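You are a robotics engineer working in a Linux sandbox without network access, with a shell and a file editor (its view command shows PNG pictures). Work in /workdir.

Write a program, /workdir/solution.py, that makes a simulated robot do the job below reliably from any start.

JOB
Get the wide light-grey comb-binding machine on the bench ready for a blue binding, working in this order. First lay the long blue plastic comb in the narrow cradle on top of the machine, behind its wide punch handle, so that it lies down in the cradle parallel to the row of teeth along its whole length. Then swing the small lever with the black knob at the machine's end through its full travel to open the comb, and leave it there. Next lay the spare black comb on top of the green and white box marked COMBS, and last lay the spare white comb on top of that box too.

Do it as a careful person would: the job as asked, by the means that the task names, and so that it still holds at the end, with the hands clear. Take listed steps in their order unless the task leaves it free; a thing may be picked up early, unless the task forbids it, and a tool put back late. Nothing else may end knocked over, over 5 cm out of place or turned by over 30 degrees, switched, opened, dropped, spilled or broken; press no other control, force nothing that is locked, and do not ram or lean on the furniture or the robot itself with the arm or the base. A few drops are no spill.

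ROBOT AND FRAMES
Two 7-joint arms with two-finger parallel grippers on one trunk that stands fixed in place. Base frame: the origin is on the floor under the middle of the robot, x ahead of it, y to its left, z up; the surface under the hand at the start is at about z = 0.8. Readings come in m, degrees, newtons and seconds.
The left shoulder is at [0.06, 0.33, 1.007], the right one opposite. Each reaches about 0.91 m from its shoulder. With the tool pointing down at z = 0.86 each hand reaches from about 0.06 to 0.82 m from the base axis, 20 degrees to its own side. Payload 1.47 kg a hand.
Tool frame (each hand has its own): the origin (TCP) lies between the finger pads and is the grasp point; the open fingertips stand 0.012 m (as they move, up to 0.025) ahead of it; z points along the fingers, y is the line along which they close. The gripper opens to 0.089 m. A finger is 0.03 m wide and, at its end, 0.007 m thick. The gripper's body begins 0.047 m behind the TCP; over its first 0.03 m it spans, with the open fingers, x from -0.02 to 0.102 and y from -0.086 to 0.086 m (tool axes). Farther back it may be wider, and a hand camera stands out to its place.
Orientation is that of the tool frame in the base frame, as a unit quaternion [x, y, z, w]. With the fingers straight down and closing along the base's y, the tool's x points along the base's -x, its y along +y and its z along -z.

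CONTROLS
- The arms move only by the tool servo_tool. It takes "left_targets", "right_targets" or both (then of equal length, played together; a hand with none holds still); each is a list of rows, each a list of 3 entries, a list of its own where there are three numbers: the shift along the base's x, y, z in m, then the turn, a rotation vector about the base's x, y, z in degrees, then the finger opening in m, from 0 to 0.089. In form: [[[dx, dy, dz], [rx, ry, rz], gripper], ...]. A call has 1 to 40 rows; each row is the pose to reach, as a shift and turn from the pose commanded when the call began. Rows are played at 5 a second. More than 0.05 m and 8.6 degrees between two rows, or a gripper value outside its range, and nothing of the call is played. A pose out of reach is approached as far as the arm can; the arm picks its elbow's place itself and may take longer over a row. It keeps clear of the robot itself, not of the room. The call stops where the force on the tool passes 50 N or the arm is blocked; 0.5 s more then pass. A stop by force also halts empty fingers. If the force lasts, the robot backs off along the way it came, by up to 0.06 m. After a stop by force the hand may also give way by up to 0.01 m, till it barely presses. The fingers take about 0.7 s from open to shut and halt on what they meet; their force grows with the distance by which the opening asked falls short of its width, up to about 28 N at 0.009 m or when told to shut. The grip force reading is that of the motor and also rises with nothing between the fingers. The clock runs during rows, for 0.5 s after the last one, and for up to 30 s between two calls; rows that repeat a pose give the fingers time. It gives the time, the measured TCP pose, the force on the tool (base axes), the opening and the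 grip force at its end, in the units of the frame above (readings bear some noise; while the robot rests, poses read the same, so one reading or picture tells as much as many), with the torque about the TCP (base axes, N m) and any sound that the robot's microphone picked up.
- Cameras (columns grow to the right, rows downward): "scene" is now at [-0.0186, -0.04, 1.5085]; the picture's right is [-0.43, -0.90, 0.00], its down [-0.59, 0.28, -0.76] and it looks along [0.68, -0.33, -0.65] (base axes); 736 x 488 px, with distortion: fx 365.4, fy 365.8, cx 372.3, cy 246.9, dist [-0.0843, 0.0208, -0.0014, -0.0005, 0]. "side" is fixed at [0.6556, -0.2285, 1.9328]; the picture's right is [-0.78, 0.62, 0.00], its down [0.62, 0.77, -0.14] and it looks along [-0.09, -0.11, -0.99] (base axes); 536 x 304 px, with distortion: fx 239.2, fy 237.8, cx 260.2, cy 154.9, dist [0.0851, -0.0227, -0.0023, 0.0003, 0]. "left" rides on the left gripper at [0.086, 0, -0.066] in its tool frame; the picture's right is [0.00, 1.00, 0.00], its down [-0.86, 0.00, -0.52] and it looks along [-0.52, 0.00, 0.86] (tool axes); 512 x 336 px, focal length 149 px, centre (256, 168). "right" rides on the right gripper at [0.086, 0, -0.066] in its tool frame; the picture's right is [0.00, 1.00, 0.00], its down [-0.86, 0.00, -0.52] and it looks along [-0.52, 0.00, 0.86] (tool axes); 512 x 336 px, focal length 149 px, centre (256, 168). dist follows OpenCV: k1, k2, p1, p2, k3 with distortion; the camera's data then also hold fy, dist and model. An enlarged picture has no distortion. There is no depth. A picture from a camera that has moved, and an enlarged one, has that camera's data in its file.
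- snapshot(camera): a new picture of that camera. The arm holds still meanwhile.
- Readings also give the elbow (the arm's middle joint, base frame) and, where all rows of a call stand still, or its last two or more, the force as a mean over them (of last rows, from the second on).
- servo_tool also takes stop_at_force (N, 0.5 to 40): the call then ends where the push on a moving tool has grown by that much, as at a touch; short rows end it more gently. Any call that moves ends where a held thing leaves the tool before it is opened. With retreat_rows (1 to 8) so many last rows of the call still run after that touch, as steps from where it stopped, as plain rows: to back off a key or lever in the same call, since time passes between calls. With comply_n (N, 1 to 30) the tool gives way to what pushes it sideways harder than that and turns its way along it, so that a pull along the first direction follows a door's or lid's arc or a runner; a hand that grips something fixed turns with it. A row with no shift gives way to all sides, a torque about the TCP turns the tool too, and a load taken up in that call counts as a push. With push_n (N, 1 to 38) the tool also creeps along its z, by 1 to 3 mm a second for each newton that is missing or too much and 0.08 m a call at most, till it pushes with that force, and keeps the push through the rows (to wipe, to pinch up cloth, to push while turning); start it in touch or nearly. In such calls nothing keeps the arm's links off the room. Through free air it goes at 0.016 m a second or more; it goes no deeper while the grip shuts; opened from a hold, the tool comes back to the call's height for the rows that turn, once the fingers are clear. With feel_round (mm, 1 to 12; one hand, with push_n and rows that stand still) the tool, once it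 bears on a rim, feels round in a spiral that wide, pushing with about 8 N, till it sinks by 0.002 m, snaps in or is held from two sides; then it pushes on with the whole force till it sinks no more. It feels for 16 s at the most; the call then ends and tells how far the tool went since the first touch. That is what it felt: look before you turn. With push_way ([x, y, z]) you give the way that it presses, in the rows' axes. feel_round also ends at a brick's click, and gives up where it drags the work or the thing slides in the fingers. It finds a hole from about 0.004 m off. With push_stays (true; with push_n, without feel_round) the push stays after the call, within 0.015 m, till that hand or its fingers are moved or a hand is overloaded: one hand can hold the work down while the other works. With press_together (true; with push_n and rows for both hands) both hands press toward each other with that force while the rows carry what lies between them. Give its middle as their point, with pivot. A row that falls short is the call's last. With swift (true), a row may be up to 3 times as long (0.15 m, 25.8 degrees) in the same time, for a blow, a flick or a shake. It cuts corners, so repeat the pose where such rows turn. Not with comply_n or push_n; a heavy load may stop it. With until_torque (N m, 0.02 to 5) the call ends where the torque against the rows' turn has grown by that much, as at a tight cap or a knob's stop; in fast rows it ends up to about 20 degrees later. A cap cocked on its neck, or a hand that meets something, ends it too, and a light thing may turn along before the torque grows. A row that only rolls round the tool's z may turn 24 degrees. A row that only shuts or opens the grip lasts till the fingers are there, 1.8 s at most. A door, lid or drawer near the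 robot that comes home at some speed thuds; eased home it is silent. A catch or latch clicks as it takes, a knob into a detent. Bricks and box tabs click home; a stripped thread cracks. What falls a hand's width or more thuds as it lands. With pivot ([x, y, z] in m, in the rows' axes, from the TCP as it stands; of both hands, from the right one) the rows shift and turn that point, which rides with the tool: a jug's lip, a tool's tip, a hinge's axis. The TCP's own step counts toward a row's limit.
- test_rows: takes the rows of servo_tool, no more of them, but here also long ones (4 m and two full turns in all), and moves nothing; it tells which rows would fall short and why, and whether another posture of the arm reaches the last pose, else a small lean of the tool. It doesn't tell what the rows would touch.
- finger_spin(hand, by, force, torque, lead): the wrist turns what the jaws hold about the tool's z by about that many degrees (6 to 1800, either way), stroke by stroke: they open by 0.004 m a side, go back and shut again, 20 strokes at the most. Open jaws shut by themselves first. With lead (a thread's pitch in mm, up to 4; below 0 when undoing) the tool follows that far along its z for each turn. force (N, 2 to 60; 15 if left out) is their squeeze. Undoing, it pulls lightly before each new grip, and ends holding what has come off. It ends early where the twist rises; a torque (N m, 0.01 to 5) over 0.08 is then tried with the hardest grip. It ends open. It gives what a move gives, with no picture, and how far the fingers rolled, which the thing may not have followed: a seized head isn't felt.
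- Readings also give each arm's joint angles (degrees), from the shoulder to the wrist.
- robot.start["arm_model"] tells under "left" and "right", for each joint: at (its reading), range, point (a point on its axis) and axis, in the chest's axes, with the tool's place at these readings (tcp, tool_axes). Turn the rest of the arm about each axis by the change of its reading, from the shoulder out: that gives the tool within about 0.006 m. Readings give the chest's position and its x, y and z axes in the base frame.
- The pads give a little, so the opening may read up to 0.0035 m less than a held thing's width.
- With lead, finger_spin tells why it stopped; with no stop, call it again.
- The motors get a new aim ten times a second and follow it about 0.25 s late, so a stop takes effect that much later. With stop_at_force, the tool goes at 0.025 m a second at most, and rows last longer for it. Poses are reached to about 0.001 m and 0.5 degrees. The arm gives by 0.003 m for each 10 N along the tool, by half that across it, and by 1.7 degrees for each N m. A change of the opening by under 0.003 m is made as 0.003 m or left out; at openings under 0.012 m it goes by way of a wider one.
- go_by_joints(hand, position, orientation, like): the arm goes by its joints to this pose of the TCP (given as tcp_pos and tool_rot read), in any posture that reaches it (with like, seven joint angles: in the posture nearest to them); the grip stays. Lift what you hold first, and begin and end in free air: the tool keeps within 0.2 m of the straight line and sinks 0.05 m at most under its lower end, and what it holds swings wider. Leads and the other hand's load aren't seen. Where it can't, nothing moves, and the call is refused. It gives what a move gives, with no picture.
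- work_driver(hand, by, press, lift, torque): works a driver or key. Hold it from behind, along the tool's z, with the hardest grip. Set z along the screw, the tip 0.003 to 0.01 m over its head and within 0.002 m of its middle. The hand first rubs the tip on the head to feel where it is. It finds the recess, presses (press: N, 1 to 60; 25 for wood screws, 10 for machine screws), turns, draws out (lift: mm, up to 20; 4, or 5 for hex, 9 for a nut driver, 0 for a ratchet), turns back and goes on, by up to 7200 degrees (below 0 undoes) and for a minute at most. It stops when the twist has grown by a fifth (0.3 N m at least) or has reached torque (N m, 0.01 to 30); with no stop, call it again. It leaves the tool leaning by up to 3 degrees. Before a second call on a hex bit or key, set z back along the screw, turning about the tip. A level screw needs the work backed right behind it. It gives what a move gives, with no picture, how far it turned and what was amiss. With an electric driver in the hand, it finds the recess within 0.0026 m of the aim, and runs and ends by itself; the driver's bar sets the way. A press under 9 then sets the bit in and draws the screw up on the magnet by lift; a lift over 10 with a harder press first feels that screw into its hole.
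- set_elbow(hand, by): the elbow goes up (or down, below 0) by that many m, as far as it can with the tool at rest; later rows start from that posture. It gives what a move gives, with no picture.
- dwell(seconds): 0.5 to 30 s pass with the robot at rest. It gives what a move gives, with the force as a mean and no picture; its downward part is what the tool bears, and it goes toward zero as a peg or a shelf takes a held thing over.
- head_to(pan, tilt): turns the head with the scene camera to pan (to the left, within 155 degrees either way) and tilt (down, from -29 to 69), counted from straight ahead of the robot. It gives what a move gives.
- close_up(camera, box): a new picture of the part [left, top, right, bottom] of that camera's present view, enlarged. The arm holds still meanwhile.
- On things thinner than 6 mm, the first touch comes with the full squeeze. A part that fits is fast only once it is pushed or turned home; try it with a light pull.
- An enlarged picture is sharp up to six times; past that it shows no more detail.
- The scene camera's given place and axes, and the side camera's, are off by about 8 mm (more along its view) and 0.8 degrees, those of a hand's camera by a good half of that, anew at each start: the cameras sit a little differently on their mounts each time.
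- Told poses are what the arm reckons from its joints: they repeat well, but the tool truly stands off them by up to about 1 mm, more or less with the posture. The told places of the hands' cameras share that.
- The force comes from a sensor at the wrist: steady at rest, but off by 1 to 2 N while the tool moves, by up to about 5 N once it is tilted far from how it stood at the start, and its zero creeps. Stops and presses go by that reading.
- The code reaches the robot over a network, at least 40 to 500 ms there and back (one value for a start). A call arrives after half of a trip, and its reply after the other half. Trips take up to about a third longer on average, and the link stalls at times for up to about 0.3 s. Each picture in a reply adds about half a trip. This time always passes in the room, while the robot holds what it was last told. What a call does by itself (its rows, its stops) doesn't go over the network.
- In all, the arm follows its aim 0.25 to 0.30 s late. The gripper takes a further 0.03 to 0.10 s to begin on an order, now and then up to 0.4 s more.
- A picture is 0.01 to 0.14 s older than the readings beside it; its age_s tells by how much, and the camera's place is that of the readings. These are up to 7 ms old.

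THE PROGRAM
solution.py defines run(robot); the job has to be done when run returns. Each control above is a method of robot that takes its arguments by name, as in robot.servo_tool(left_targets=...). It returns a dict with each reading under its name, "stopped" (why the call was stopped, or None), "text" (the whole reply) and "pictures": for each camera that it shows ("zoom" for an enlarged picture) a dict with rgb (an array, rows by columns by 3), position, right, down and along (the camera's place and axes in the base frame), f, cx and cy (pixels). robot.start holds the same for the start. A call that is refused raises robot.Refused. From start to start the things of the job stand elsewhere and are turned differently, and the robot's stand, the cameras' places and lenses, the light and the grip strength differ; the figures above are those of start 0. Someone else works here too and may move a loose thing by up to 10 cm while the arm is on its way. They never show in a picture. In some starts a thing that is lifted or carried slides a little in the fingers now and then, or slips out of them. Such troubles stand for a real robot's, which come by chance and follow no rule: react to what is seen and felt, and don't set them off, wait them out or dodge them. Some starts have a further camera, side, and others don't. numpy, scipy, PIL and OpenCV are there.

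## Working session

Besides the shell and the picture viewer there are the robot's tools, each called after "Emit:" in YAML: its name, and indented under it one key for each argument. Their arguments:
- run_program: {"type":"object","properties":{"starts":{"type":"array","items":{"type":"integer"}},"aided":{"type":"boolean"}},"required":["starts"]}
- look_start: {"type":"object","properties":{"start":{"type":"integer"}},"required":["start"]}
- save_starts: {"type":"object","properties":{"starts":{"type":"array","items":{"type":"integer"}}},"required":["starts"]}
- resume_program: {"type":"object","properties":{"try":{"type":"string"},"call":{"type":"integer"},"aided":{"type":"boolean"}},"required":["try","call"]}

Start 0 reads:
t: 0.0
left_tcp_pos: [0.3167, -0.0492, 1.167]
left_tool_rot: [-0.001, 1.0, -0.002, 0.001]
left_contact_force: [0.0, 0.0, 0.0]
left_torque: [0.0, 0.0, 0.0]
left_grip_width: 0.089
left_grip_force: 0.0
left_joint angles: [49.9, -0.7, 5.9, 84.7, 0.1, 95.8, -124.1]
left_elbow: [0.0869, 0.2891, 1.301]
right_tcp_pos: [0.2849, -0.4359, 1.1896]
right_tool_rot: [-0.001, 1.0, 0.0, -0.002]
right_contact_force: [0.0, 0.0, 0.0]
right_torque: [0.0, 0.0, 0.0]
right_grip_width: 0.089
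right_grip_force: 0.1
right_joint angles: [-61.4, -41.2, 18.1, 111.6, 12.3, 107.8, 136.1]
right_elbow: [0.0001, -0.1861, 1.2601]
chest position: [-0.0001, -0.0, 1.007]
chest axes: [[1.0, 0.0004, 0.0], [-0.0004, 1.0, 0.0], [0.0, 0.0, 1.0]]
head pan, tilt: [-25.6, 40.7]
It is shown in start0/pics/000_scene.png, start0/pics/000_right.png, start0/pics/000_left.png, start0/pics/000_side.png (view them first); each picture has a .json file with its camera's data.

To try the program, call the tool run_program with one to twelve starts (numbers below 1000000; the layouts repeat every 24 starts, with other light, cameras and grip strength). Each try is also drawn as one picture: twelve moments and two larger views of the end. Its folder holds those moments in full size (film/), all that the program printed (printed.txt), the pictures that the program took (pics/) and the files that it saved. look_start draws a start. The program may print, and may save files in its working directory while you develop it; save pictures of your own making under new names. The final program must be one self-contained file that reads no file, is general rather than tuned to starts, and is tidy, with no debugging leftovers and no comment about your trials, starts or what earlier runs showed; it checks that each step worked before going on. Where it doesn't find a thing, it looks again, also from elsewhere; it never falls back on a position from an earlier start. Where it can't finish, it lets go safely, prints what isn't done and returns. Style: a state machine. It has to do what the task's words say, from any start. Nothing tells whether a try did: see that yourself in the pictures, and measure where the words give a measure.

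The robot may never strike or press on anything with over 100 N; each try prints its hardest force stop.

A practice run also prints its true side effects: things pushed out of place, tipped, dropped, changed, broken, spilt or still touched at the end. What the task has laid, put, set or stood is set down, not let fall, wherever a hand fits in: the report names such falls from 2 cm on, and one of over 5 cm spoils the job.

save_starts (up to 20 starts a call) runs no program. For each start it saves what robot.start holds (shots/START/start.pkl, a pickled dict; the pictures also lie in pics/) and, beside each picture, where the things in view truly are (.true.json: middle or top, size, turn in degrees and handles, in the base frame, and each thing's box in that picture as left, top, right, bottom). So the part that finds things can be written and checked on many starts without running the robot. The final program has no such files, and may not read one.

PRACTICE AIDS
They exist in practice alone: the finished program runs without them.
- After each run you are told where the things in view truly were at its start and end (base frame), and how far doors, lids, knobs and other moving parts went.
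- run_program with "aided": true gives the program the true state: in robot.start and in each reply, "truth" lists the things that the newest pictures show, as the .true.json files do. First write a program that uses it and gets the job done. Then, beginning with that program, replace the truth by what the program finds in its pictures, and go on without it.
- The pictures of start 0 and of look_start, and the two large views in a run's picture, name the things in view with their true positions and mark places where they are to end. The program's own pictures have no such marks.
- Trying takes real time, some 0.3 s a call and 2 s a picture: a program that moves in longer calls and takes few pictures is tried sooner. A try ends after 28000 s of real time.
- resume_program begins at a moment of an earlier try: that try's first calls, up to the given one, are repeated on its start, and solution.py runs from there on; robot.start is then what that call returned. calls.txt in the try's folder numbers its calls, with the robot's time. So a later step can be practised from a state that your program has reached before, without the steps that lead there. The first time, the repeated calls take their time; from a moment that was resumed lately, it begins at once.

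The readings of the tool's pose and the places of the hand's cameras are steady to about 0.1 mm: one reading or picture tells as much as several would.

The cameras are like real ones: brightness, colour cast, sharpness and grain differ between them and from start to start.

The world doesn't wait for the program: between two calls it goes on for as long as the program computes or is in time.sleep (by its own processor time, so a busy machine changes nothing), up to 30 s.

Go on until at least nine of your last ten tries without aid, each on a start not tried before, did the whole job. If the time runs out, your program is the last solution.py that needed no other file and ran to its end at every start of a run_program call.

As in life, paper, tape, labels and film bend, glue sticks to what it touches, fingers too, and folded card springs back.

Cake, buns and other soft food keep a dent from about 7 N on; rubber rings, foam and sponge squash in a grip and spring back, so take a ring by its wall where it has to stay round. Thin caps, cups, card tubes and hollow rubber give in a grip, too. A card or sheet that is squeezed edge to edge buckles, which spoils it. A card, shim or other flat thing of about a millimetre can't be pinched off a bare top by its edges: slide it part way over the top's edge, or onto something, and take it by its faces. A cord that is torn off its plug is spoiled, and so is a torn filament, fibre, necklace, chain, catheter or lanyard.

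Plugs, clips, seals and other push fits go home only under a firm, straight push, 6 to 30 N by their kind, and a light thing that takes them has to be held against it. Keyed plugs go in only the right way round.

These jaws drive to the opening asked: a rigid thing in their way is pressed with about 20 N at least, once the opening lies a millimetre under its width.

```bash
cd /workdir; ls -laR . | head -50; for f in start0/pics/*.json; do echo $f; cat $f; echo; done; nproc; free -g; python3 -V; pip list 2>/dev/null
```

```text
.:
total 16
drwxr-xr-x  4 agent agent 4096 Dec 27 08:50 .
drwxr-xr-x 22 root  root  4096 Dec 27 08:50 ..
drwxr-xr-x  2 agent agent 4096 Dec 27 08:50 pics
drwxr-xr-x  3 agent agent 4096 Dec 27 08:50 start0

./pics:
total 8
drwxr-xr-x 2 agent agent 4096 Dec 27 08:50 .
drwxr-xr-x 4 agent agent 4096 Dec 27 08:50 ..

./start0:
total 12
drwxr-xr-x 3 agent agent 4096 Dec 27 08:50 .
drwxr-xr-x 4 agent agent 4096 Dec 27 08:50 ..
drwxr-xr-x 2 agent agent 4096 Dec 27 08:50 pics

./start0/pics:
total 1276
drwxr-xr-x 2 agent agent   4096 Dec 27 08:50 .
drwxr-xr-x 3 agent agent   4096 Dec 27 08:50 ..
-rw-r--r-- 1 agent agent    196 Jan  1  1970 000_left.json
-rw-r--r-- 1 agent agent 315127 Jan  1  1970 000_left.png
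-rw-r--r-- 1 agent agent    197 Jan  1  1970 000_right.json
-rw-r--r-- 1 agent agent 263616 Jan  1  1970 000_right.png
-rw-r--r-- 1 agent agent    278 Jan  1  1970 000_scene.json
-rw-r--r-- 1 agent agent 446036 Jan  1  1970 000_scene.png
-rw-r--r-- 1 agent agent    277 Jan  1  1970 000_side.json
-rw-r--r-- 1 agent agent 253222 Jan  1  1970 000_side.png
start0/pics/000_left.json
{"position": [0.23, -0.0486, 1.2336], "right": [-0.0022, 1.0, -0.0034], "down": [0.8559, 0.0037, 0.5171], "along": [0.5171, -0.0018, -0.8559], "f": 148.9, "cx": 256.0, "cy": 168.0, "age_s": 0.038}
start0/pics/000_right.json
{"position": [0.1986, -0.4363, 1.2564], "right": [-0.0022, 1.0, -0.0011], "down": [0.8581, 0.0023, 0.5135], "along": [0.5135, 0.0002, -0.8581], "f": 148.9, "cx": 256.0, "cy": 168.0, "age_s": 0.029}
start0/pics/000_scene.json
{"position": [-0.0186, -0.04, 1.5085], "right": [-0.4321, -0.9018, 0.0], "down": [-0.5877, 0.2816, -0.7585], "along": [0.684, -0.3277, -0.6517], "f": 365.4, "cx": 372.3, "cy": 246.9, "fy": 365.8, "dist": [-0.0843, 0.0208, -0.0014, -0.0005, 0], "model": "radial", "age_s": 0.032}
start0/pics/000_side.json
{"position": [0.6556, -0.2285, 1.9328], "right": [-0.7817, 0.6237, 0.0], "down": [0.6177, 0.7742, -0.1378], "along": [-0.086, -0.1077, -0.9905], "f": 239.2, "cx": 260.2, "cy": 154.9, "fy": 237.8, "dist": [0.0851, -0.0227, -0.0023, 0.0003, 0], "model": "radial", "age_s": 0.034}
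2
               total        used        free      shared  buff/cache   available
Mem:               3           0           3           0           0           3
Swap:              0           0           0
Python 3.13.15
```

View /workdir/start0/pics/000_scene.png

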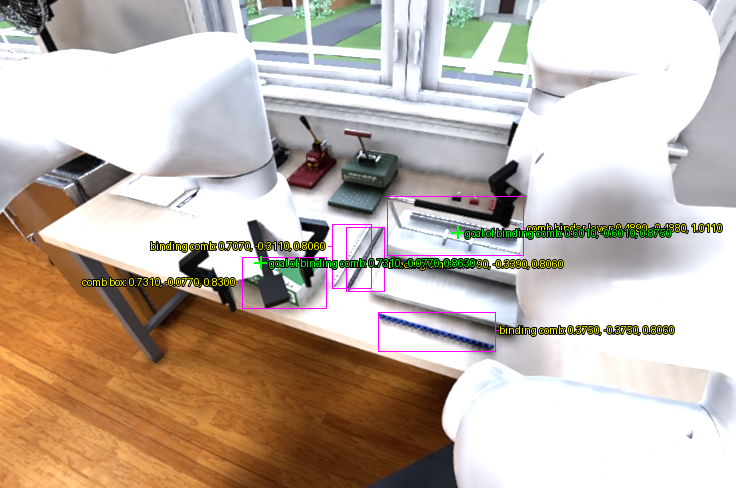

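View /workdir/start0/pics/000_right.png

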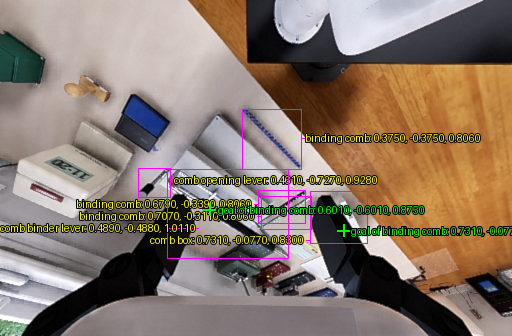

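View /workdir/start0/pics/000_left.png

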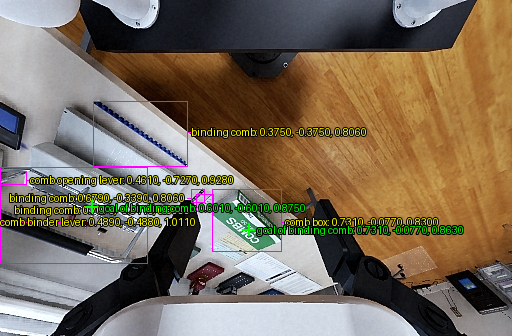

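View /workdir/start0/pics/000_side.png

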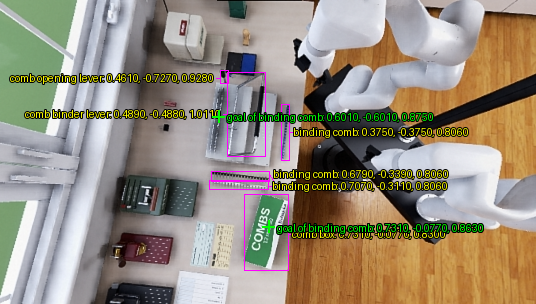

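Emit:
save_starts:
  starts: [0,1,2,3,4,5,6,7,8,9,10,11]

```text
shots/0: start.pkl, pics/000_scene.true.json, pics/000_right.true.json, pics/000_left.true.json, pics/000_side.true.json
shots/1: start.pkl, pics/000_scene.true.json, pics/000_right.true.json, pics/000_left.true.json, pics/000_side.true.json
shots/2: start.pkl, pics/000_scene.true.json, pics/000_right.true.json, pics/000_left.true.json, pics/000_side.true.json
shots/3: start.pkl, pics/000_scene.true.json, pics/000_right.true.json, pics/000_left.true.json, pics/000_side.true.json
shots/4: start.pkl, pics/000_scene.true.json, pics/000_right.true.json, pics/000_left.true.json, pics/000_side.true.json
shots/5: start.pkl, pics/000_scene.true.json, pics/000_right.true.json, pics/000_left.true.json, pics/000_side.true.json
shots/6: start.pkl, pics/000_scene.true.json, pics/000_right.true.json, pics/000_left.true.json, pics/000_side.true.json
shots/7: start.pkl, pics/000_scene.true.json, pics/000_right.true.json, pics/000_left.true.json, pics/000_side.true.json
shots/8: start.pkl, pics/000_scene.true.json, pics/000_right.true.json, pics/000_left.true.json, pics/000_side.true.json
shots/9: start.pkl, pics/000_scene.true.json, pics/000_right.true.json, pics/000_left.true.json, pics/000_side.true.json
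shots/10: start.pkl, pics/000_scene.true.json, pics/000_right.true.json, pics/000_left.true.json, pics/000_side.true.json
shots/11: start.pkl, pics/000_scene.true.json, pics/000_right.true.json, pics/000_left.true.json, pics/000_side.true.json
```

Emit:
look_start:
  start: 1

```text
t: 0.0
left_tcp_pos: [0.3683, 0.1321, 1.1569]
left_tool_rot: [0.001, 1.0, 0.002, -0.001]
left_contact_force: [0.0, 0.0, 0.0]
left_torque: [0.0, 0.0, 0.0]
left_grip_width: 0.0887
left_grip_force: 0.0
left_joint angles: [69.4, -22.0, -27.3, 104.3, -10.0, 95.5, -137.2]
left_elbow: [0.0589, 0.4011, 1.2961]
right_tcp_pos: [0.3511, -0.1728, 1.1361]
right_tool_rot: [0.0, 1.0, 0.0, 0.0]
right_contact_force: [0.0, 0.0, 0.0]
right_torque: [0.0, 0.0, 0.0]
right_grip_width: 0.0887
right_grip_force: 0.0
right_joint angles: [68.9, -31.6, -27.4, 113.9, -14.0, 94.5, -136.1]
right_elbow: [0.0419, -0.4451, 1.2808]
chest position: [0.0, -0.0001, 1.007]
chest axes: [[1.0, 0.0, 0.0], [0.0, 1.0, 0.0], [0.0, 0.0, 1.0]]
head pan, tilt: [17.2, 49.4]
pictures: runs/002_start1/pics/000_scene.png, runs/002_start1/pics/000_right.png, runs/002_start1/pics/000_left.png, runs/002_start1/pics/000_side.png
```

```bash
cd /workdir; ls -R shots/0; cat shots/0/pics/000_side.true.json; echo; python3 -c "
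import pickle
d=pickle.load(open('shots/0/start.pkl','rb'))
for k,v in d.items():
    if k=='pictures':
        for c,p in v.items(): print(c,{a:(b.shape if hasattr(b,'shape') and a=='rgb' else b) for a,b in p.items()})
    else: print(k,repr(v))
"; python3 -c "
import numpy,scipy,cv2,PIL
print(numpy.__version__,scipy.__version__,cv2.__version__,PIL.__version__)
import matplotlib"
```

```text
shots/0:
pics
start.pkl

shots/0/pics:
000_left.json
000_left.png
000_left.true.json
000_right.json
000_right.png
000_right.true.json
000_scene.json
000_scene.png
000_scene.true.json
000_side.json
000_side.png
000_side.true.json
{"time_s": 0.0, "things": [{"name": "binding comb", "centre": [0.375, -0.375, 0.806], "size": [0.276, 0.012, 0.012], "yaw": 45.0, "tilt": 0, "foot_top_z": [0.8, 0.812], "box": [281, 104, 289, 160]}, {"name": "comb cradle", "top": [0.601, -0.601, 0.875], "size": [0.29, 0.016], "yaw": -135.0}, {"name": "comb opening lever", "centre": [0.461, -0.727, 0.928], "handles": [[0.461, -0.727, 0.948]], "moves": "turns", "axis": [-0.71, -0.71, 0.0], "pivot": [0.461, -0.727, 0.85], "now": 0.0, "shut_open": [0.0, 70.0], "box": [220, 70, 228, 83]}, {"name": "binding comb", "centre": [0.679, -0.339, 0.806], "size": [0.276, 0.012, 0.012], "yaw": -45.0, "tilt": 0, "foot_top_z": [0.8, 0.812], "box": [211, 171, 269, 181]}, {"name": "comb box", "centre": [0.731, -0.077, 0.83], "size": [0.29, 0.12, 0.06], "yaw": -144.0, "tilt": 0, "foot_top_z": [0.8, 0.86], "box": [244, 194, 288, 270]}, {"name": "binding comb", "centre": [0.707, -0.311, 0.806], "size": [0.276, 0.012, 0.012], "yaw": -45.0, "tilt": 0, "foot_top_z": [0.8, 0.812], "box": [209, 180, 268, 189]}, {"name": "comb binder lever", "centre": [0.489, -0.488, 1.011], "handles": [[0.465, -0.465, 1.058]], "moves": "turns", "axis":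 [-0.71, -0.71, 0.0], "pivot": [0.548, -0.548, 0.891], "now": -0.0, "shut_open": [0.0, 55.0], "box": [227, 72, 265, 156]}]}
stopped None
text 't: 0.0\nleft_tcp_pos: [0.3167, -0.0492, 1.167]\nleft_tool_rot: [-0.001, 1.0, -0.002, 0.001]\nleft_contact_force: [0.0, 0.0, 0.0]\nleft_torque: [0.0, 0.0, 0.0]\nleft_grip_width: 0.089\nleft_grip_force: 0.0\nleft_joint angles: [49.9, -0.7, 5.9, 84.7, 0.1, 95.8, -124.1]\nleft_elbow: [0.0869, 0.2891, 1.301]\nright_tcp_pos: [0.2849, -0.4359, 1.1896]\nright_tool_rot: [-0.001, 1.0, 0.0, -0.002]\nright_contact_force: [0.0, 0.0, 0.0]\nright_torque: [0.0, 0.0, 0.0]\nright_grip_width: 0.089\nright_grip_force: 0.1\nright_joint angles: [-61.4, -41.2, 18.1, 111.6, 12.3, 107.8, 136.1]\nright_elbow: [0.0001, -0.1861, 1.2601]\nchest position: [-0.0001, -0.0, 1.007]\nchest axes: [[1.0, 0.0004, 0.0], [-0.0004, 1.0, 0.0], [0.0, 0.0, 1.0]]\nhead pan, tilt: [-25.6, 40.7]'
t 0.0
left_tcp_pos [0.3167, -0.0492, 1.167]
left_tool_rot [-0.001, 1.0, -0.002, 0.001]
left_contact_force [0.0, 0.0, 0.0]
left_torque [0.0, 0.0, 0.0]
left_grip_width 0.089
left_grip_force 0.0
left_joint angles [49.9, -0.7, 5.9, 84.7, 0.1, 95.8, -124.1]
left_elbow [0.0869, 0.2891, 1.301]
right_tcp_pos [0.2849, -0.4359, 1.1896]
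right_tool_rot [-0.001, 1.0, 0.0, -0.002]
right_contact_force [0.0, 0.0, 0.0]
right_torque [0.0, 0.0, 0.0]
right_grip_width 0.089
right_grip_force 0.1
right_joint angles [-61.4, -41.2, 18.1, 111.6, 12.3, 107.8, 136.1]
right_elbow [0.0001, -0.1861, 1.2601]
chest position [-0.0001, -0.0, 1.007]
chest axes [[1.0, 0.0004, 0.0], [-0.0004, 1.0, 0.0], [0.0, 0.0, 1.0]]
head pan, tilt [-25.6, 40.7]
scene {'position': array([-0.0186, -0.04  ,  1.5085]), 'right': array([-0.4321, -0.9018,  0.    ]), 'down': array([-0.5877,  0.2816, -0.7585]), 'along': array([ 0.684 , -0.3277, -0.6517]), 'f': 365.4, 'cx': 372.3, 'cy': 246.9, 'fy': 365.8, 'dist': array([-0.0843,  0.0208, -0.0014, -0.0005,  0.    ]), 'model': 'radial', 'age_s': 0.032, 'rgb': (488, 736, 3)}
right {'position': array([ 0.1986, -0.4363,  1.2564]), 'right': array([-0.0022,  1.    , -0.0011]), 'down': array([0.8581, 0.0023, 0.5135]), 'along': array([ 5.135e-01,  2.000e-04, -8.581e-01]), 'f': 148.9, 'cx': 256.0, 'cy': 168.0, 'age_s': 0.029, 'rgb': (336, 512, 3)}
left {'position': array([ 0.23  , -0.0486,  1.2336]), 'right': array([-0.0022,  1.    , -0.0034]), 'down': array([0.8559, 0.0037, 0.5171]), 'along': array([ 0.5171, -0.0018, -0.8559]), 'f': 148.9, 'cx': 256.0, 'cy': 168.0, 'age_s': 0.038, 'rgb': (336, 512, 3)}
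side {'position': array([ 0.6556, -0.2285,  1.9328]), 'right': array([-0.7817,  0.6237,  0.    ]), 'down': array([ 0.6177,  0.7742, -0.1378]), 'along': array([-0.086 , -0.1077, -0.9905]), 'f': 239.2, 'cx': 260.2, 'cy': 154.9, 'fy': 237.8, 'dist': array([ 0.0851, -0.0227, -0.0023,  0.0003,  0.    ]), 'model': 'radial', 'age_s': 0.034, 'rgb': (304, 536, 3)}
arm_model {'left': {'at': [49.89, -0.72, 5.94, 84.69, 0.11, 95.85, -124.07], 'range': [[-175.0, 175.0], [-116.0, 118.0], [-175.0, 175.0], [-3.0, 181.0], [-175.0, 175.0], [-95.0, 178.0], [-175.0, 175.0]], 'point': [[0.06, 0.33, 0.0], [0.06, 0.33, 0.0], [0.0576, 0.3328, 0.293], [0.0871, 0.2894, 0.2936], [0.2738, 0.0142, 0.4066], [0.2738, 0.0142, 0.4066], [0.3166, -0.0489, 0.3098]], 'axis': [[0.0, 0.0, -1.0], [0.7648, 0.6443, 0.0], [0.008, -0.0095, -0.9999], [0.8273, 0.5618, 0.0013], [-0.5586, 0.8228, -0.1048], [0.8274, 0.5616, -0.0006], [-0.0011, 0.0028, 1.0]], 'slides': [False, False, False, False, False, False, False], 'tcp': [0.3168, -0.0494, 0.16], 'tool_axes': [[-1.0, -0.0017, -0.0011], [-0.0017, 1.0, -0.0028], [0.0011, -0.0028, -1.0]]}, 'right': {'at': [-61.38, -41.2, 18.09, 111.63, 12.27, 107.84, 136.14], 'range': [[-175.0, 175.0], [-116.0, 118.0], [-175.0, 175.0], [-3.0, 181.0], [-175.0, 175.0], [-95.0, 178.0], [-175.0, 175.0]], 'point': [[0.06, -0.33, 0.0], [0.06, -0.33, 0.0], [-0.0324, -0.1606, 0.2205], [-0.0001, -0.1857, 0.2533], [0.2304, -0.3833, 0.4298], [0.2304, -0.3833, 0.4298], [0.285, -0.4359, 0.3326]], 'axis': [[0.0, 0.0, 1.0], [0.8778, 0.479, 0.0], [-0.3155, 0.5782, 0.7524], [0.7225, 0.6604, -0.2045], [0.6882, -0.6585, 0.3046], [0.6919, 0.722, -0.0022], [-0.0029, -0.0004, -1.0]], 'slides': [False, False, False, False, False, False, False], 'tcp': [0.2846, -0.436, 0.1828], 'tool_axes': [[-1.0, -0.0014, 0.0029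], [-0.0014, 1.0, -0.0004], [-0.0029, -0.0004, -1.0]]}}
2.3.5 1.16.1 4.12.0 12.3.0Traceback (most recent call last):
  File "<string>", line 4, in <module>
    import matplotlib
ModuleNotFoundError: No module named 'matplotlib'
```

Emit:
save_starts:
  starts: [12,13,14,15,16,17,18,19,20,21,22,23]

```text
shots/12: start.pkl, pics/000_scene.true.json, pics/000_right.true.json, pics/000_left.true.json, pics/000_side.true.json
shots/13: start.pkl, pics/000_scene.true.json, pics/000_right.true.json, pics/000_left.true.json, pics/000_side.true.json
shots/14: start.pkl, pics/000_scene.true.json, pics/000_right.true.json, pics/000_left.true.json, pics/000_side.true.json
shots/15: start.pkl, pics/000_scene.true.json, pics/000_right.true.json, pics/000_left.true.json, pics/000_side.true.json
shots/16: start.pkl, pics/000_scene.true.json, pics/000_right.true.json, pics/000_left.true.json, pics/000_side.true.json
shots/17: start.pkl, pics/000_scene.true.json, pics/000_right.true.json, pics/000_left.true.json, pics/000_side.true.json
shots/18: start.pkl, pics/000_scene.true.json, pics/000_right.true.json, pics/000_left.true.json, pics/000_side.true.json
shots/19: start.pkl, pics/000_scene.true.json, pics/000_right.true.json, pics/000_left.true.json, pics/000_side.true.json
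shots/20: start.pkl, pics/000_scene.true.json, pics/000_right.true.json, pics/000_left.true.json, pics/000_side.true.json
shots/21: start.pkl, pics/000_scene.true.json, pics/000_right.true.json, pics/000_left.true.json, pics/000_side.true.json
shots/22: start.pkl, pics/000_scene.true.json, pics/000_right.true.json, pics/000_left.true.json, pics/000_side.true.json
shots/23: start.pkl, pics/000_scene.true.json, pics/000_right.true.json, pics/000_left.true.json, pics/000_side.true.json
```

View /workdir/runs/002_start1/pics/000_scene.png

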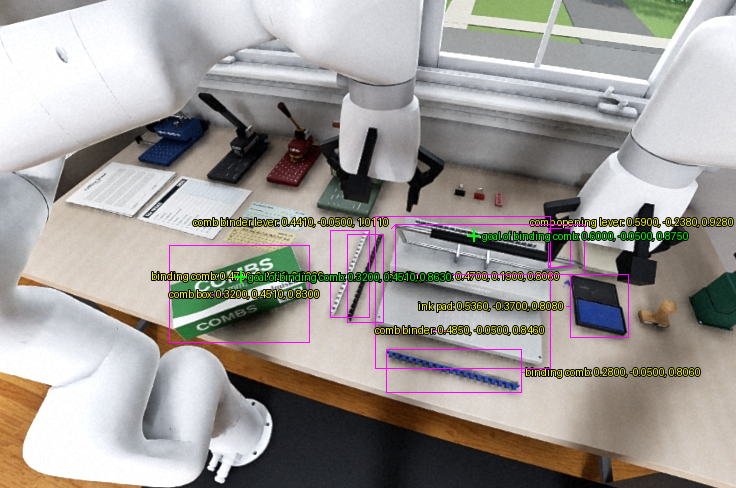

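```bash
cd /workdir; cat > tab.py <<'E'
import json,pickle,glob,numpy as np
for s in range(24):
    d=pickle.load(open(f'shots/{s}/start.pkl','rb'))
    th={}
    for f in glob.glob(f'shots/{s}/pics/*.true.json'):
        for t in json.load(open(f))['things']:
            th[(t['name'],tuple(t.get('centre',t.get('top'))))]=t
    print('==',s,list(d['pictures']),d['left_tcp_pos'],d['right_tcp_pos'],d['head pan, tilt'], d['chest position'])
    for k,t in sorted(th.items()):
        if 'comb' in k[0]:
            print('   ',{a:b for a,b in t.items() if a not in('box','moves','tilt','foot_top_z')})
        else: print('   ',k)
E
python3 tab.py | cut -c1-230 | head -150
```

```text
== 0 ['scene', 'right', 'left', 'side'] [0.3167, -0.0492, 1.167] [0.2849, -0.4359, 1.1896] [-25.6, 40.7] [-0.0001, -0.0, 1.007]
    {'name': 'binding comb', 'centre': [0.375, -0.375, 0.806], 'size': [0.276, 0.012, 0.012], 'yaw': 45.0}
    {'name': 'binding comb', 'centre': [0.679, -0.339, 0.806], 'size': [0.276, 0.012, 0.012], 'yaw': -45.0}
    {'name': 'binding comb', 'centre': [0.707, -0.311, 0.806], 'size': [0.276, 0.012, 0.012], 'yaw': -45.0}
    {'name': 'comb binder lever', 'centre': [0.489, -0.488, 1.011], 'handles': [[0.465, -0.465, 1.058]], 'axis': [-0.71, -0.71, 0.0], 'pivot': [0.548, -0.548, 0.891], 'now': -0.0, 'shut_open': [0.0, 55.0]}
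    {'name': 'comb box', 'centre': [0.731, -0.077, 0.83], 'size': [0.29, 0.12, 0.06], 'yaw': -144.0}
    {'name': 'comb cradle', 'top': [0.601, -0.601, 0.875], 'size': [0.29, 0.016], 'yaw': -135.0}
    {'name': 'comb opening lever', 'centre': [0.461, -0.727, 0.928], 'handles': [[0.461, -0.727, 0.948]], 'axis': [-0.71, -0.71, 0.0], 'pivot': [0.461, -0.727, 0.85], 'now': 0.0, 'shut_open': [0.0, 70.0]}
== 1 ['scene', 'right', 'left', 'side'] [0.3683, 0.1321, 1.1569] [0.3511, -0.1728, 1.1361] [17.2, 49.4] [0.0, -0.0001, 1.007]
    {'name': 'binding comb', 'centre': [0.28, -0.05, 0.806], 'size': [0.276, 0.012, 0.012], 'yaw': 90.0}
    {'name': 'binding comb', 'centre': [0.47, 0.19, 0.806], 'size': [0.276, 0.012, 0.012], 'yaw': 0.0}
    {'name': 'binding comb', 'centre': [0.47, 0.23, 0.806], 'size': [0.276, 0.012, 0.012], 'yaw': 0.0}
    {'name': 'comb binder', 'centre': [0.485, -0.05, 0.846], 'size': [0.36, 0.29, 0.092], 'yaw': -90.0}
    {'name': 'comb binder lever', 'centre': [0.441, -0.05, 1.011], 'handles': [[0.408, -0.05, 1.058]], 'axis': [0.0, -1.0, 0.0], 'pivot': [0.525, -0.05, 0.891], 'now': -0.0, 'shut_open': [0.0, 55.0]}
    {'name': 'comb box', 'centre': [0.32, 0.451, 0.83], 'size': [0.29, 0.12, 0.06], 'yaw': -49.0}
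    {'name': 'comb cradle', 'top': [0.6, -0.05, 0.875], 'size': [0.29, 0.016], 'yaw': -90.0}
    {'name': 'comb opening lever', 'centre': [0.59, -0.238, 0.928], 'handles': [[0.59, -0.238, 0.948]], 'axis': [0.0, -1.0, 0.0], 'pivot': [0.59, -0.238, 0.85], 'now': 0.0, 'shut_open': [0.0, 70.0]}
    ('ink pad', (0.536, -0.37, 0.808))
== 2 ['scene', 'right', 'left', 'side'] [0.3257, 0.2169, 1.1862] [0.3768, -0.1068, 1.1674] [26.9, 56.3] [-0.0002, -0.0, 1.0068]
    {'name': 'binding comb', 'centre': [0.28, 0.05, 0.806], 'size': [0.276, 0.012, 0.012], 'yaw': 90.0}
    {'name': 'binding comb', 'centre': [0.47, 0.29, 0.806], 'size': [0.276, 0.012, 0.012], 'yaw': 0.0}
    {'name': 'binding comb', 'centre': [0.47, 0.33, 0.806], 'size': [0.276, 0.012, 0.012], 'yaw': 0.0}
    {'name': 'comb binder', 'centre': [0.485, 0.05, 0.846], 'size': [0.36, 0.29, 0.092], 'yaw': -90.0}
    {'name': 'comb binder lever', 'centre': [0.441, 0.05, 1.011], 'handles': [[0.408, 0.05, 1.058]], 'axis': [0.0, -1.0, 0.0], 'pivot': [0.525, 0.05, 0.891], 'now': -0.0, 'shut_open': [0.0, 55.0]}
    {'name': 'comb box', 'centre': [0.276, 0.505, 0.83], 'size': [0.29, 0.12, 0.06], 'yaw': 77.0}
    {'name': 'comb cradle', 'top': [0.6, 0.05, 0.875], 'size': [0.29, 0.016], 'yaw': -90.0}
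    {'name': 'comb opening lever', 'centre': [0.59, -0.138, 0.928], 'handles': [[0.59, -0.138, 0.948]], 'axis': [0.0, -1.0, 0.0], 'pivot': [0.59, -0.138, 0.85], 'now': 0.0, 'shut_open': [0.0, 70.0]}
    ('ink pad', (0.536, -0.27, 0.808))
== 3 ['scene', 'right', 'left', 'side'] [0.3882, 0.4711, 1.2292] [0.3203, -0.0067, 1.2194] [24.3, 52.2] [0.0002, 0.0001, 1.0072]
    {'name': 'binding comb', 'centre': [0.33, 0.2, 0.806], 'size': [0.276, 0.012, 0.012], 'yaw': 90.0}
    {'name': 'binding comb', 'centre': [0.52, 0.44, 0.806], 'size': [0.276, 0.012, 0.012], 'yaw': 0.0}
    {'name': 'binding comb', 'centre': [0.52, 0.48, 0.806], 'size': [0.276, 0.012, 0.012], 'yaw': 0.0}
    {'name': 'comb binder lever', 'centre': [0.491, 0.2, 1.011], 'handles': [[0.458, 0.2, 1.058]], 'axis': [0.0, -1.0, 0.0], 'pivot': [0.575, 0.2, 0.891], 'now': -0.0, 'shut_open': [0.0, 55.0]}
    {'name': 'comb box', 'centre': [0.361, 0.645, 0.83], 'size': [0.29, 0.12, 0.06], 'yaw': -136.0}
    {'name': 'comb cradle', 'top': [0.65, 0.2, 0.875], 'size': [0.29, 0.016], 'yaw': -90.0}
    {'name': 'comb opening lever', 'centre': [0.64, 0.012, 0.928], 'handles': [[0.64, 0.012, 0.948]], 'axis': [0.0, -1.0, 0.0], 'pivot': [0.64, 0.012, 0.85], 'now': 0.0, 'shut_open': [0.0, 70.0]}
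== 4 ['scene', 'right', 'left', 'side'] [0.3387, 0.197, 1.1458] [0.4851, -0.0806, 1.1447] [21.1, 56.0] [-0.0001, -0.0002, 1.0071]
    {'name': 'binding comb', 'centre': [0.23, 0.05, 0.806], 'size': [0.276, 0.012, 0.012], 'yaw': 90.0}
    {'name': 'binding comb', 'centre': [0.42, 0.29, 0.806], 'size': [0.276, 0.012, 0.012], 'yaw': 0.0}
    {'name': 'binding comb', 'centre': [0.42, 0.33, 0.806], 'size': [0.276, 0.012, 0.012], 'yaw': 0.0}
    {'name': 'comb binder', 'centre': [0.435, 0.05, 0.846], 'size': [0.36, 0.29, 0.092], 'yaw': -90.0}
    {'name': 'comb binder lever', 'centre': [0.391, 0.05, 1.011], 'handles': [[0.358, 0.05, 1.058]], 'axis': [0.0, -1.0, 0.0], 'pivot': [0.475, 0.05, 0.891], 'now': -0.0, 'shut_open': [0.0, 55.0]}
    {'name': 'comb box', 'centre': [0.289, 0.535, 0.83], 'size': [0.29, 0.12, 0.06], 'yaw': 117.0}
    {'name': 'comb cradle', 'top': [0.55, 0.05, 0.875], 'size': [0.29, 0.016], 'yaw': -90.0}
    {'name': 'comb opening lever', 'centre': [0.54, -0.138, 0.928], 'handles': [[0.54, -0.138, 0.948]], 'axis': [0.0, -1.0, 0.0], 'pivot': [0.54, -0.138, 0.85], 'now': 0.0, 'shut_open': [0.0, 70.0]}
    ('ink pad', (0.486, -0.27, 0.808))
    ('time stamp machine', (0.701, -0.32, 0.875))
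    ('time stamp print bar', (0.736, -0.32, 0.952))
== 5 ['scene', 'right', 'left', 'side'] [0.3749, 0.116, 1.1954] [0.3707, -0.1273, 1.1796] [25.0, 66.5] [-0.0001, 0.0002, 1.0071]
    {'name': 'binding comb', 'centre': [0.23, -0.05, 0.806], 'size': [0.276, 0.012, 0.012], 'yaw': 90.0}
    {'name': 'binding comb', 'centre': [0.42, 0.19, 0.806], 'size': [0.276, 0.012, 0.012], 'yaw': 0.0}
    {'name': 'binding comb', 'centre': [0.42, 0.23, 0.806], 'size': [0.276, 0.012, 0.012], 'yaw': 0.0}
    {'name': 'comb binder', 'centre': [0.435, -0.05, 0.846], 'size': [0.36, 0.29, 0.092], 'yaw': -90.0}
    {'name': 'comb binder lever', 'centre': [0.391, -0.05, 1.011], 'handles': [[0.358, -0.05, 1.058]], 'axis': [0.0, -1.0, 0.0], 'pivot': [0.475, -0.05, 0.891], 'now': -0.0, 'shut_open': [0.0, 55.0]}
    {'name': 'comb box', 'centre': [0.26, 0.438, 0.83], 'size': [0.29, 0.12, 0.06], 'yaw': -59.0}
    {'name': 'comb cradle', 'top': [0.55, -0.05, 0.875], 'size': [0.29, 0.016], 'yaw': -90.0}
    {'name': 'comb opening lever', 'centre': [0.54, -0.238, 0.928], 'handles': [[0.54, -0.238, 0.948]], 'axis': [0.0, -1.0, 0.0], 'pivot': [0.54, -0.238, 0.85], 'now': 0.0, 'shut_open': [0.0, 70.0]}
== 6 ['scene', 'right', 'left', 'side'] [0.3687, 0.1324, 1.165] [0.3556, -0.1638, 1.1465] [17.5, 58.9] [0.0002, -0.0001, 1.007]
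    {'name': 'binding comb', 'centre': [0.28, -0.05, 0.806], 'size': [0.276, 0.012, 0.012], 'yaw': 90.0}
    {'name': 'binding comb', 'centre': [0.47, 0.19, 0.806], 'size': [0.276, 0.012, 0.012], 'yaw': 0.0}
    {'name': 'binding comb', 'centre': [0.47, 0.23, 0.806], 'size': [0.276, 0.012, 0.012], 'yaw': 0.0}
    {'name': 'comb binder', 'centre': [0.485, -0.05, 0.846], 'size': [0.36, 0.29, 0.092], 'yaw': -90.0}
    {'name': 'comb binder lever', 'centre': [0.441, -0.05, 1.011], 'handles': [[0.408, -0.05, 1.058]], 'axis': [0.0, -1.0, 0.0], 'pivot': [0.525, -0.05, 0.891], 'now': -0.0, 'shut_open': [0.0, 55.0]}
    {'name': 'comb box', 'centre': [0.308, 0.449, 0.83], 'size': [0.29, 0.12, 0.06], 'yaw': 91.0}
    {'name': 'comb cradle', 'top': [0.6, -0.05, 0.875], 'size': [0.29, 0.016], 'yaw': -90.0}
    {'name': 'comb opening lever', 'centre': [0.59, -0.238, 0.928], 'handles': [[0.59, -0.238, 0.948]], 'axis': [0.0, -1.0, 0.0], 'pivot': [0.59, -0.238, 0.85], 'now': 0.0, 'shut_open': [0.0, 70.0]}
    ('ink pad', (0.536, -0.37, 0.808))
== 7 ['scene', 'right', 'left', 'side'] [0.3314, 0.4844, 1.2216] [0.3196, 0.0236, 1.1715] [39.2, 46.6] [0.0002, -0.0, 1.0069]
    {'name': 'binding comb', 'centre': [0.33, 0.4, 0.806], 'size': [0.276, 0.012, 0.012], 'yaw': 90.0}
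    {'name': 'binding comb', 'centre': [0.52, 0.64, 0.806], 'size': [0.276, 0.012, 0.012], 'yaw': 0.0}
    {'name': 'binding comb', 'centre': [0.52, 0.68, 0.806], 'size': [0.276, 0.012, 0.012], 'yaw': 0.0}
    {'name': 'comb binder lever', 'centre': [0.491, 0.4, 1.011], 'handles': [[0.458, 0.4, 1.058]], 'axis': [0.0, -1.0, 0.0], 'pivot': [0.575, 0.4, 0.891], 'now': -0.0, 'shut_open': [0.0, 55.0]}
    {'name': 'comb box', 'centre': [0.465, 0.793, 0.83], 'size': [0.29, 0.12, 0.06], 'yaw': 3.0}
    {'name': 'comb cradle', 'top': [0.65, 0.4, 0.875], 'size': [0.29, 0.016], 'yaw': -90.0}
    {'name': 'comb opening lever', 'centre': [0.64, 0.212, 0.928], 'handles': [[0.64, 0.212, 0.948]], 'axis': [0.0, -1.0, 0.0], 'pivot': [0.64, 0.212, 0.85], 'now': 0.0, 'shut_open': [0.0, 70.0]}
    ('ink pad', (0.586, 0.08, 0.808))
    ('rubber stamp', (0.576, -0.05, 0.839))
== 8 ['scene', 'right', 'left', 'side'] [0.4046, 0.4977, 1.1831] [0.3912, 0.0162, 1.1348] [34.1, 50.7] [0.0, 0.0002, 1.007]
    {'name': 'binding comb', 'centre': [0.33, 0.3, 0.806], 'size': [0.276, 0.012, 0.012], 'yaw': 90.0}
    {'name': 'binding comb', 'centre': [0.52, 0.54, 0.806], 'size': [0.276, 0.012, 0.012], 'yaw': 0.0}
    {'name': 'binding comb', 'centre': [0.52, 0.58, 0.806], 'size': [0.276, 0.012, 0.012], 'yaw': 0.0}
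    {'name': 'comb binder', 'centre': [0.535, 0.3, 0.846], 'size': [0.36, 0.29, 0.092], 'yaw': -90.0}
    {'name': 'comb binder lever', 'centre': [0.491, 0.3, 1.011], 'handles': [[0.458, 0.3, 1.058]], 'axis': [0.0, -1.0, 0.0], 'pivot': [0.575, 0.3, 0.891], 'now': -0.0, 'shut_open': [0.0, 55.0]}
    {'name': 'comb box', 'centre': [0.414, 0.82, 0.83], 'size': [0.29, 0.12, 0.06], 'yaw': 97.0}
    {'name': 'comb cradle', 'top': [0.65, 0.3, 0.875], 'size': [0.29, 0.016], 'yaw': -90.0}
    {'name': 'comb opening lever', 'centre': [0.64, 0.112, 0.928], 'handles': [[0.64, 0.112, 0.948]], 'axis': [0.0, -1.0, 0.0], 'pivot': [0.64, 0.112, 0.85], 'now': 0.0, 'shut_open': [0.0, 70.0]}
    ('ink pad', (0.586, -0.02, 0.808))
    ('rubber stamp', (0.576, -0.15, 0.839))
== 9 ['scene', 'right', 'left', 'side'] [0.4018, 0.4335, 1.2011] [0.3205, 0.0071, 1.1842] [21.8, 59.3] [-0.0001, 0.0001, 1.0069]
    {'name': 'binding comb', 'centre': [0.33, 0.2, 0.806], 'size': [0.276, 0.012, 0.012], 'yaw': 90.0}
    {'name': 'binding comb', 'centre': [0.52, 0.44, 0.806], 'size': [0.276, 0.012, 0.012], 'yaw': 0.0}
    {'name': 'binding comb', 'centre': [0.52, 0.48, 0.806], 'size': [0.276, 0.012, 0.012], 'yaw': 0.0}
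    {'name': 'comb binder lever', 'centre': [0.491, 0.2, 1.011], 'handles': [[0.458, 0.2, 1.058]], 'axis': [0.0, -1.0, 0.0], 'pivot': [0.575, 0.2, 0.891], 'now': -0.0, 'shut_open': [0.0, 55.0]}
    {'name': 'comb box', 'centre': [0.496, 0.563, 0.83], 'size': [0.29, 0.12, 0.06], 'yaw': 1.0}
    {'name': 'comb cradle', 'top': [0.65, 0.2, 0.875], 'size': [0.29, 0.016], 'yaw': -90.0}
    {'name': 'comb opening lever', 'centre': [0.64, 0.012, 0.928], 'handles': [[0.64, 0.012, 0.948]], 'axis': [0.0, -1.0, 0.0], 'pivot': [0.64, 0.012, 0.85], 'now': 0.0, 'shut_open': [0.0, 70.0]}
== 10 ['scene', 'right', 'left', 'side'] [0.3316, 0.2085, 1.216] [0.3681, -0.1337, 1.1508] [23.1, 63.9] [-0.0, -0.0001, 1.007]
    {'name': 'binding comb', 'centre': [0.23, 0.0, 0.806], 'size': [0.276, 0.012, 0.012], 'yaw': 90.0}
    {'name': 'binding comb', 'centre': [0.42, 0.24, 0.806], 'size': [0.276, 0.012, 0.012], 'yaw': 0.0}
    {'name': 'binding comb', 'centre': [0.42, 0.28, 0.806], 'size': [0.276, 0.012, 0.012], 'yaw': 0.0}
    {'name': 'comb binder', 'centre': [0.435, 0.0, 0.846], 'size': [0.36, 0.29, 0.092], 'yaw': -90.0}
    {'name': 'comb binder lever', 'centre': [0.391, 0.0, 1.011], 'handles': [[0.358, 0.0, 1.058]], 'axis': [0.0, -1.0, 0.0], 'pivot': [0.475, 0.0, 0.891], 'now': -0.0, 'shut_open': [0.0, 55.0]}
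    {'name': 'comb box', 'centre': [0.347, 0.447, 0.83], 'size': [0.29, 0.12, 0.06], 'yaw': 91.0}
    {'name': 'comb cradle', 'top': [0.55, 0.0, 0.875], 'size': [0.29, 0.016], 'yaw': -90.0}
    {'name': 'comb opening lever', 'centre': [0.54, -0.188, 0.928], 'handles': [[0.54, -0.188, 0.948]], 'axis': [0.0, -1.0, 0.0], 'pivot': [0.54, -0.188, 0.85], 'now': 0.0, 'shut_open': [0.0, 70.0]}
    ('ink pad', (0.486, -0.32, 0.808))
== 11 ['scene', 'right', 'left', 'side'] [0.3955, 0.5334, 1.1574] [0.3191, 0.0278, 1.2232] [45.6, 57.4] [0.0, -0.0, 1.007]
    {'name': 'binding comb', 'centre': [0.33, 0.4, 0.806], 'size': [0.276, 0.012, 0.012], 'yaw': 90.0}
    {'name': 'binding comb', 'centre': [0.52, 0.64, 0.806], 'size': [0.276, 0.012, 0.012], 'yaw': 0.0}
    {'name': 'binding comb', 'centre': [0.52, 0.68, 0.806], 'size': [0.276, 0.012, 0.012], 'yaw': 0.0}
    {'name': 'comb binder', 'centre': [0.535, 0.4, 0.846], 'size': [0.36, 0.29, 0.092], 'yaw': -90.0}
    {'name': 'comb binder lever', 'centre': [0.491, 0.4, 1.011], 'handles': [[0.458, 0.4, 1.058]], 'axis': [0.0, -1.0, 0.0], 'pivot': [0.575, 0.4, 0.891], 'now': -0.0, 'shut_open': [0.0, 55.0]}
    {'name': 'comb box', 'centre': [0.354, 0.861, 0.83], 'size': [0.29, 0.12, 0.06], 'yaw': -81.0}
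    {'name': 'comb cradle', 'top': [0.65, 0.4, 0.875], 'size': [0.29, 0.016], 'yaw': -90.0}
    {'name': 'comb opening lever', 'centre': [0.64, 0.212, 0.928], 'handles': [[0.64, 0.212, 0.948]], 'axis': [0.0, -1.0, 0.0], 'pivot': [0.64, 0.212, 0.85], 'now': 0.0, 'shut_open': [0.0, 70.0]}
== 12 ['scene', 'right', 'left', 'side'] [0.364, 0.144, 1.1369] [0.3441, -0.1866, 1.2174] [10.0, 56.8] [0.0, -0.0002, 1.007]
    {'name': 'binding comb', 'centre': [0.33, -0.1, 0.806], 'size': [0.276, 0.012, 0.012], 'yaw': 90.0}
    {'name': 'binding comb', 'centre': [0.52, 0.14, 0.806], 'size': [0.276, 0.012, 0.012], 'yaw': 0.0}
    {'name': 'binding comb', 'centre': [0.52, 0.18, 0.806], 'size': [0.276, 0.012, 0.012], 'yaw': 0.0}
    {'name': 'comb binder', 'centre': [0.535, -0.1, 0.846], 'size': [0.36, 0.29, 0.092], 'yaw': -90.0}
    {'name': 'comb binder lever', 'centre': [0.491, -0.1, 1.011], 'handles': [[0.458, -0.1, 1.058]], 'axis': [0.0, -1.0, 0.0], 'pivot': [0.575, -0.1, 0.891], 'now': -0.0, 'shut_open': [0.0, 55.0]}
    {'name': 'comb box', 'centre': [0.392, 0.39, 0.83], 'size': [0.29, 0.12, 0.06], 'yaw': 75.0}
    {'name': 'comb cradle', 'top': [0.65, -0.1, 0.875], 'size': [0.29, 0.016], 'yaw': -90.0}
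    {'name': 'comb opening lever', 'centre': [0.64, -0.288, 0.928], 'handles': [[0.64, -0.288, 0.948]], 'axis': [0.0, -1.0, 0.0], 'pivot': [0.64, -0.288, 0.85], 'now': 0.0, 'shut_open': [0.0, 70.0]}
== 13 ['scene', 'right', 'left', 'side'] [0.3204, -0.0166, 1.1736] [0.3352, -0.4108, 1.233] [-27.4, 43.2] [-0.0, 0.0002, 1.0069]
    {'name': 'binding comb', 'centre': [0.375, -0.375, 0.806], 'size': [0.276, 0.012, 0.012], 'yaw': 45.0}
    {'name': 'binding comb', 'centre': [0.679, -0.339, 0.806], 'size': [0.276, 0.012, 0.012], 'yaw': -45.0}
    {'name': 'binding comb', 'centre': [0.707, -0.311, 0.806], 'size': [0.276, 0.012, 0.012], 'yaw': -45.0}
    {'name': 'comb binder lever', 'centre': [0.489, -0.488, 1.011], 'handles': [[0.465, -0.465, 1.058]], 'axis': [-0.71, -0.71, 0.0], 'pivot': [0.548, -0.548, 0.891], 'now': -0.0, 'shut_open': [0.0, 55.0]}
    {'name': 'comb box', 'centre': [0.756, -0.068, 0.83], 'size': [0.29, 0.12, 0.06], 'yaw': -114.0}
    {'name': 'comb cradle', 'top': [0.601, -0.601, 0.875], 'size': [0.29, 0.016], 'yaw': -135.0}
    {'name': 'comb opening lever', 'centre': [0.461, -0.727, 0.928], 'handles': [[0.461, -0.727, 0.948]], 'axis': [-0.71, -0.71, 0.0], 'pivot': [0.461, -0.727, 0.85], 'now': 0.0, 'shut_open': [0.0, 70.0]}
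== 14 ['scene', 'right', 'left', 'side'] [0.3154, 0.3826, 1.2178] [0.3197, 0.0173, 1.2229] [30.7, 54.7] [0.0002, 0.0001, 1.007]
    {'name': 'binding comb', 'centre': [0.33, 0.4, 0.806], 'size': [0.276, 0.012, 0.012], 'yaw': 90.0}
    {'name': 'binding comb', 'centre': [0.52, 0.64, 0.806], 'size': [0.276, 0.012, 0.012], 'yaw': 0.0}
    {'name': 'binding comb', 'centre': [0.52, 0.68, 0.806], 'size': [0.276, 0.012, 0.012], 'yaw': 0.0}
    {'name': 'comb binder lever', 'centre': [0.491, 0.4, 1.011], 'handles': [[0.458, 0.4, 1.058]], 'axis': [0.0, -1.0, 0.0], 'pivot': [0.575, 0.4, 0.891], 'now': -0.0, 'shut_open': [0.0, 55.0]}
    {'name': 'comb box', 'centre': [0.379, 0.938, 0.83], 'size': [0.29, 0.12, 0.06], 'yaw': 62.0}
    {'name': 'comb cradle', 'top': [0.65, 0.4, 0.875], 'size': [0.29, 0.016], 'yaw': -90.0}
    {'name': 'comb opening lever', 'centre': [0.64, 0.212, 0.928], 'handles': [[0.64, 0.212, 0.948]], 'axis': [0.0, -1.0, 0.0], 'pivot': [0.64, 0.212, 0.85], 'now': 0.0, 'shut_open': [0.0, 70.0]}
== 15 ['scene', 'right', 'left', 'side'] [0.386, -0.0644, 1.1067] [0.0686, -0.7305, 1.1573] [-54.4, 38.2] [-0.0002, 0.0001, 1.0071]
    {'name': 'binding comb', 'centre': [0.3, -0.53, 0.806], 'size': [0.276, 0.012, 0.012], 'yaw': 0.0}
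    {'name': 'binding comb', 'centre': [0.54, -0.72, 0.806], 'size': [0.276, 0.012, 0.012], 'yaw': -90.0}
    {'name': 'binding comb', 'centre': [0.58, -0.72, 0.806], 'size': [0.276, 0.012, 0.012], 'yaw': -90.0}
    {'name': 'comb binder', 'centre': [0.3, -0.735, 0.846], 'size': [0.36, 0.29, 0.092], 'yaw': 180.0}
    {'name': 'comb binder lever', 'centre': [0.3, -0.691, 1.011], 'handles': [[0.3, -0.658, 1.058]], 'axis': [-1.0, 0.0, 0.0], 'pivot': [0.3, -0.775, 0.891], 'now': -0.0, 'shut_open': [0.0, 55.0]}
    {'name': 'comb box', 'centre': [0.672, -0.691, 0.83], 'size': [0.29, 0.12, 0.06], 'yaw': 90.0}
    {'name': 'comb cradle', 'top': [0.3, -0.85, 0.875], 'size': [0.29, 0.016], 'yaw': 180.0}
    {'name': 'comb opening lever', 'centre': [0.112, -0.84, 0.928], 'handles': [[0.112, -0.84, 0.948]], 'axis': [-1.0, 0.0, 0.0], 'pivot': [0.112, -0.84, 0.85], 'now': 0.0, 'shut_open': [0.0, 70.0]}
    ('ink pad', (-0.02, -0.786, 0.808))
```

```bash
cd /workdir; mkdir -p v; cat > mont.py <<'E'
import sys,cv2,numpy as np
def mont(files,out,cols,scale=1.0,labels=None):
    ims=[cv2.imread(f) if isinstance(f,str) else f for f in files]
    ims=[cv2.resize(i,None,fx=scale,fy=scale,interpolation=cv2.INTER_AREA if scale<1 else cv2.INTER_CUBIC) for i in ims]
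    h=max(i.shape[0] for i in ims);w=max(i.shape[1] for i in ims)
    rows=(len(ims)+cols-1)//cols
    M=np.zeros((rows*h,cols*w,3),np.uint8)
    for k,i in enumerate(ims):
        if labels: 
            i=i.copy();cv2.putText(i,str(labels[k]),(4,16),0,0.55,(0,0,255),2)
        M[k//cols*h:k//cols*h+i.shape[0],k%cols*w:k%cols*w+i.shape[1]]=i
    cv2.imwrite(out,M)
if __name__=='__main__':
    mont(sys.argv[4:],sys.argv[1],int(sys.argv[2]),float(sys.argv[3]),[f.split('/')[-1][:-4] for f in sys.argv[4:]])
E
python3 -c "
from mont import mont
mont([f'shots/{s}/pics/000_scene.png' for s in range(12)],'v/a.png',3,0.8,list(range(12)))
mont([f'shots/{s}/pics/000_scene.png' for s in range(12,24)],'v/b.png',3,0.8,list(range(12,24)))
"
```

```text
(no output)
```

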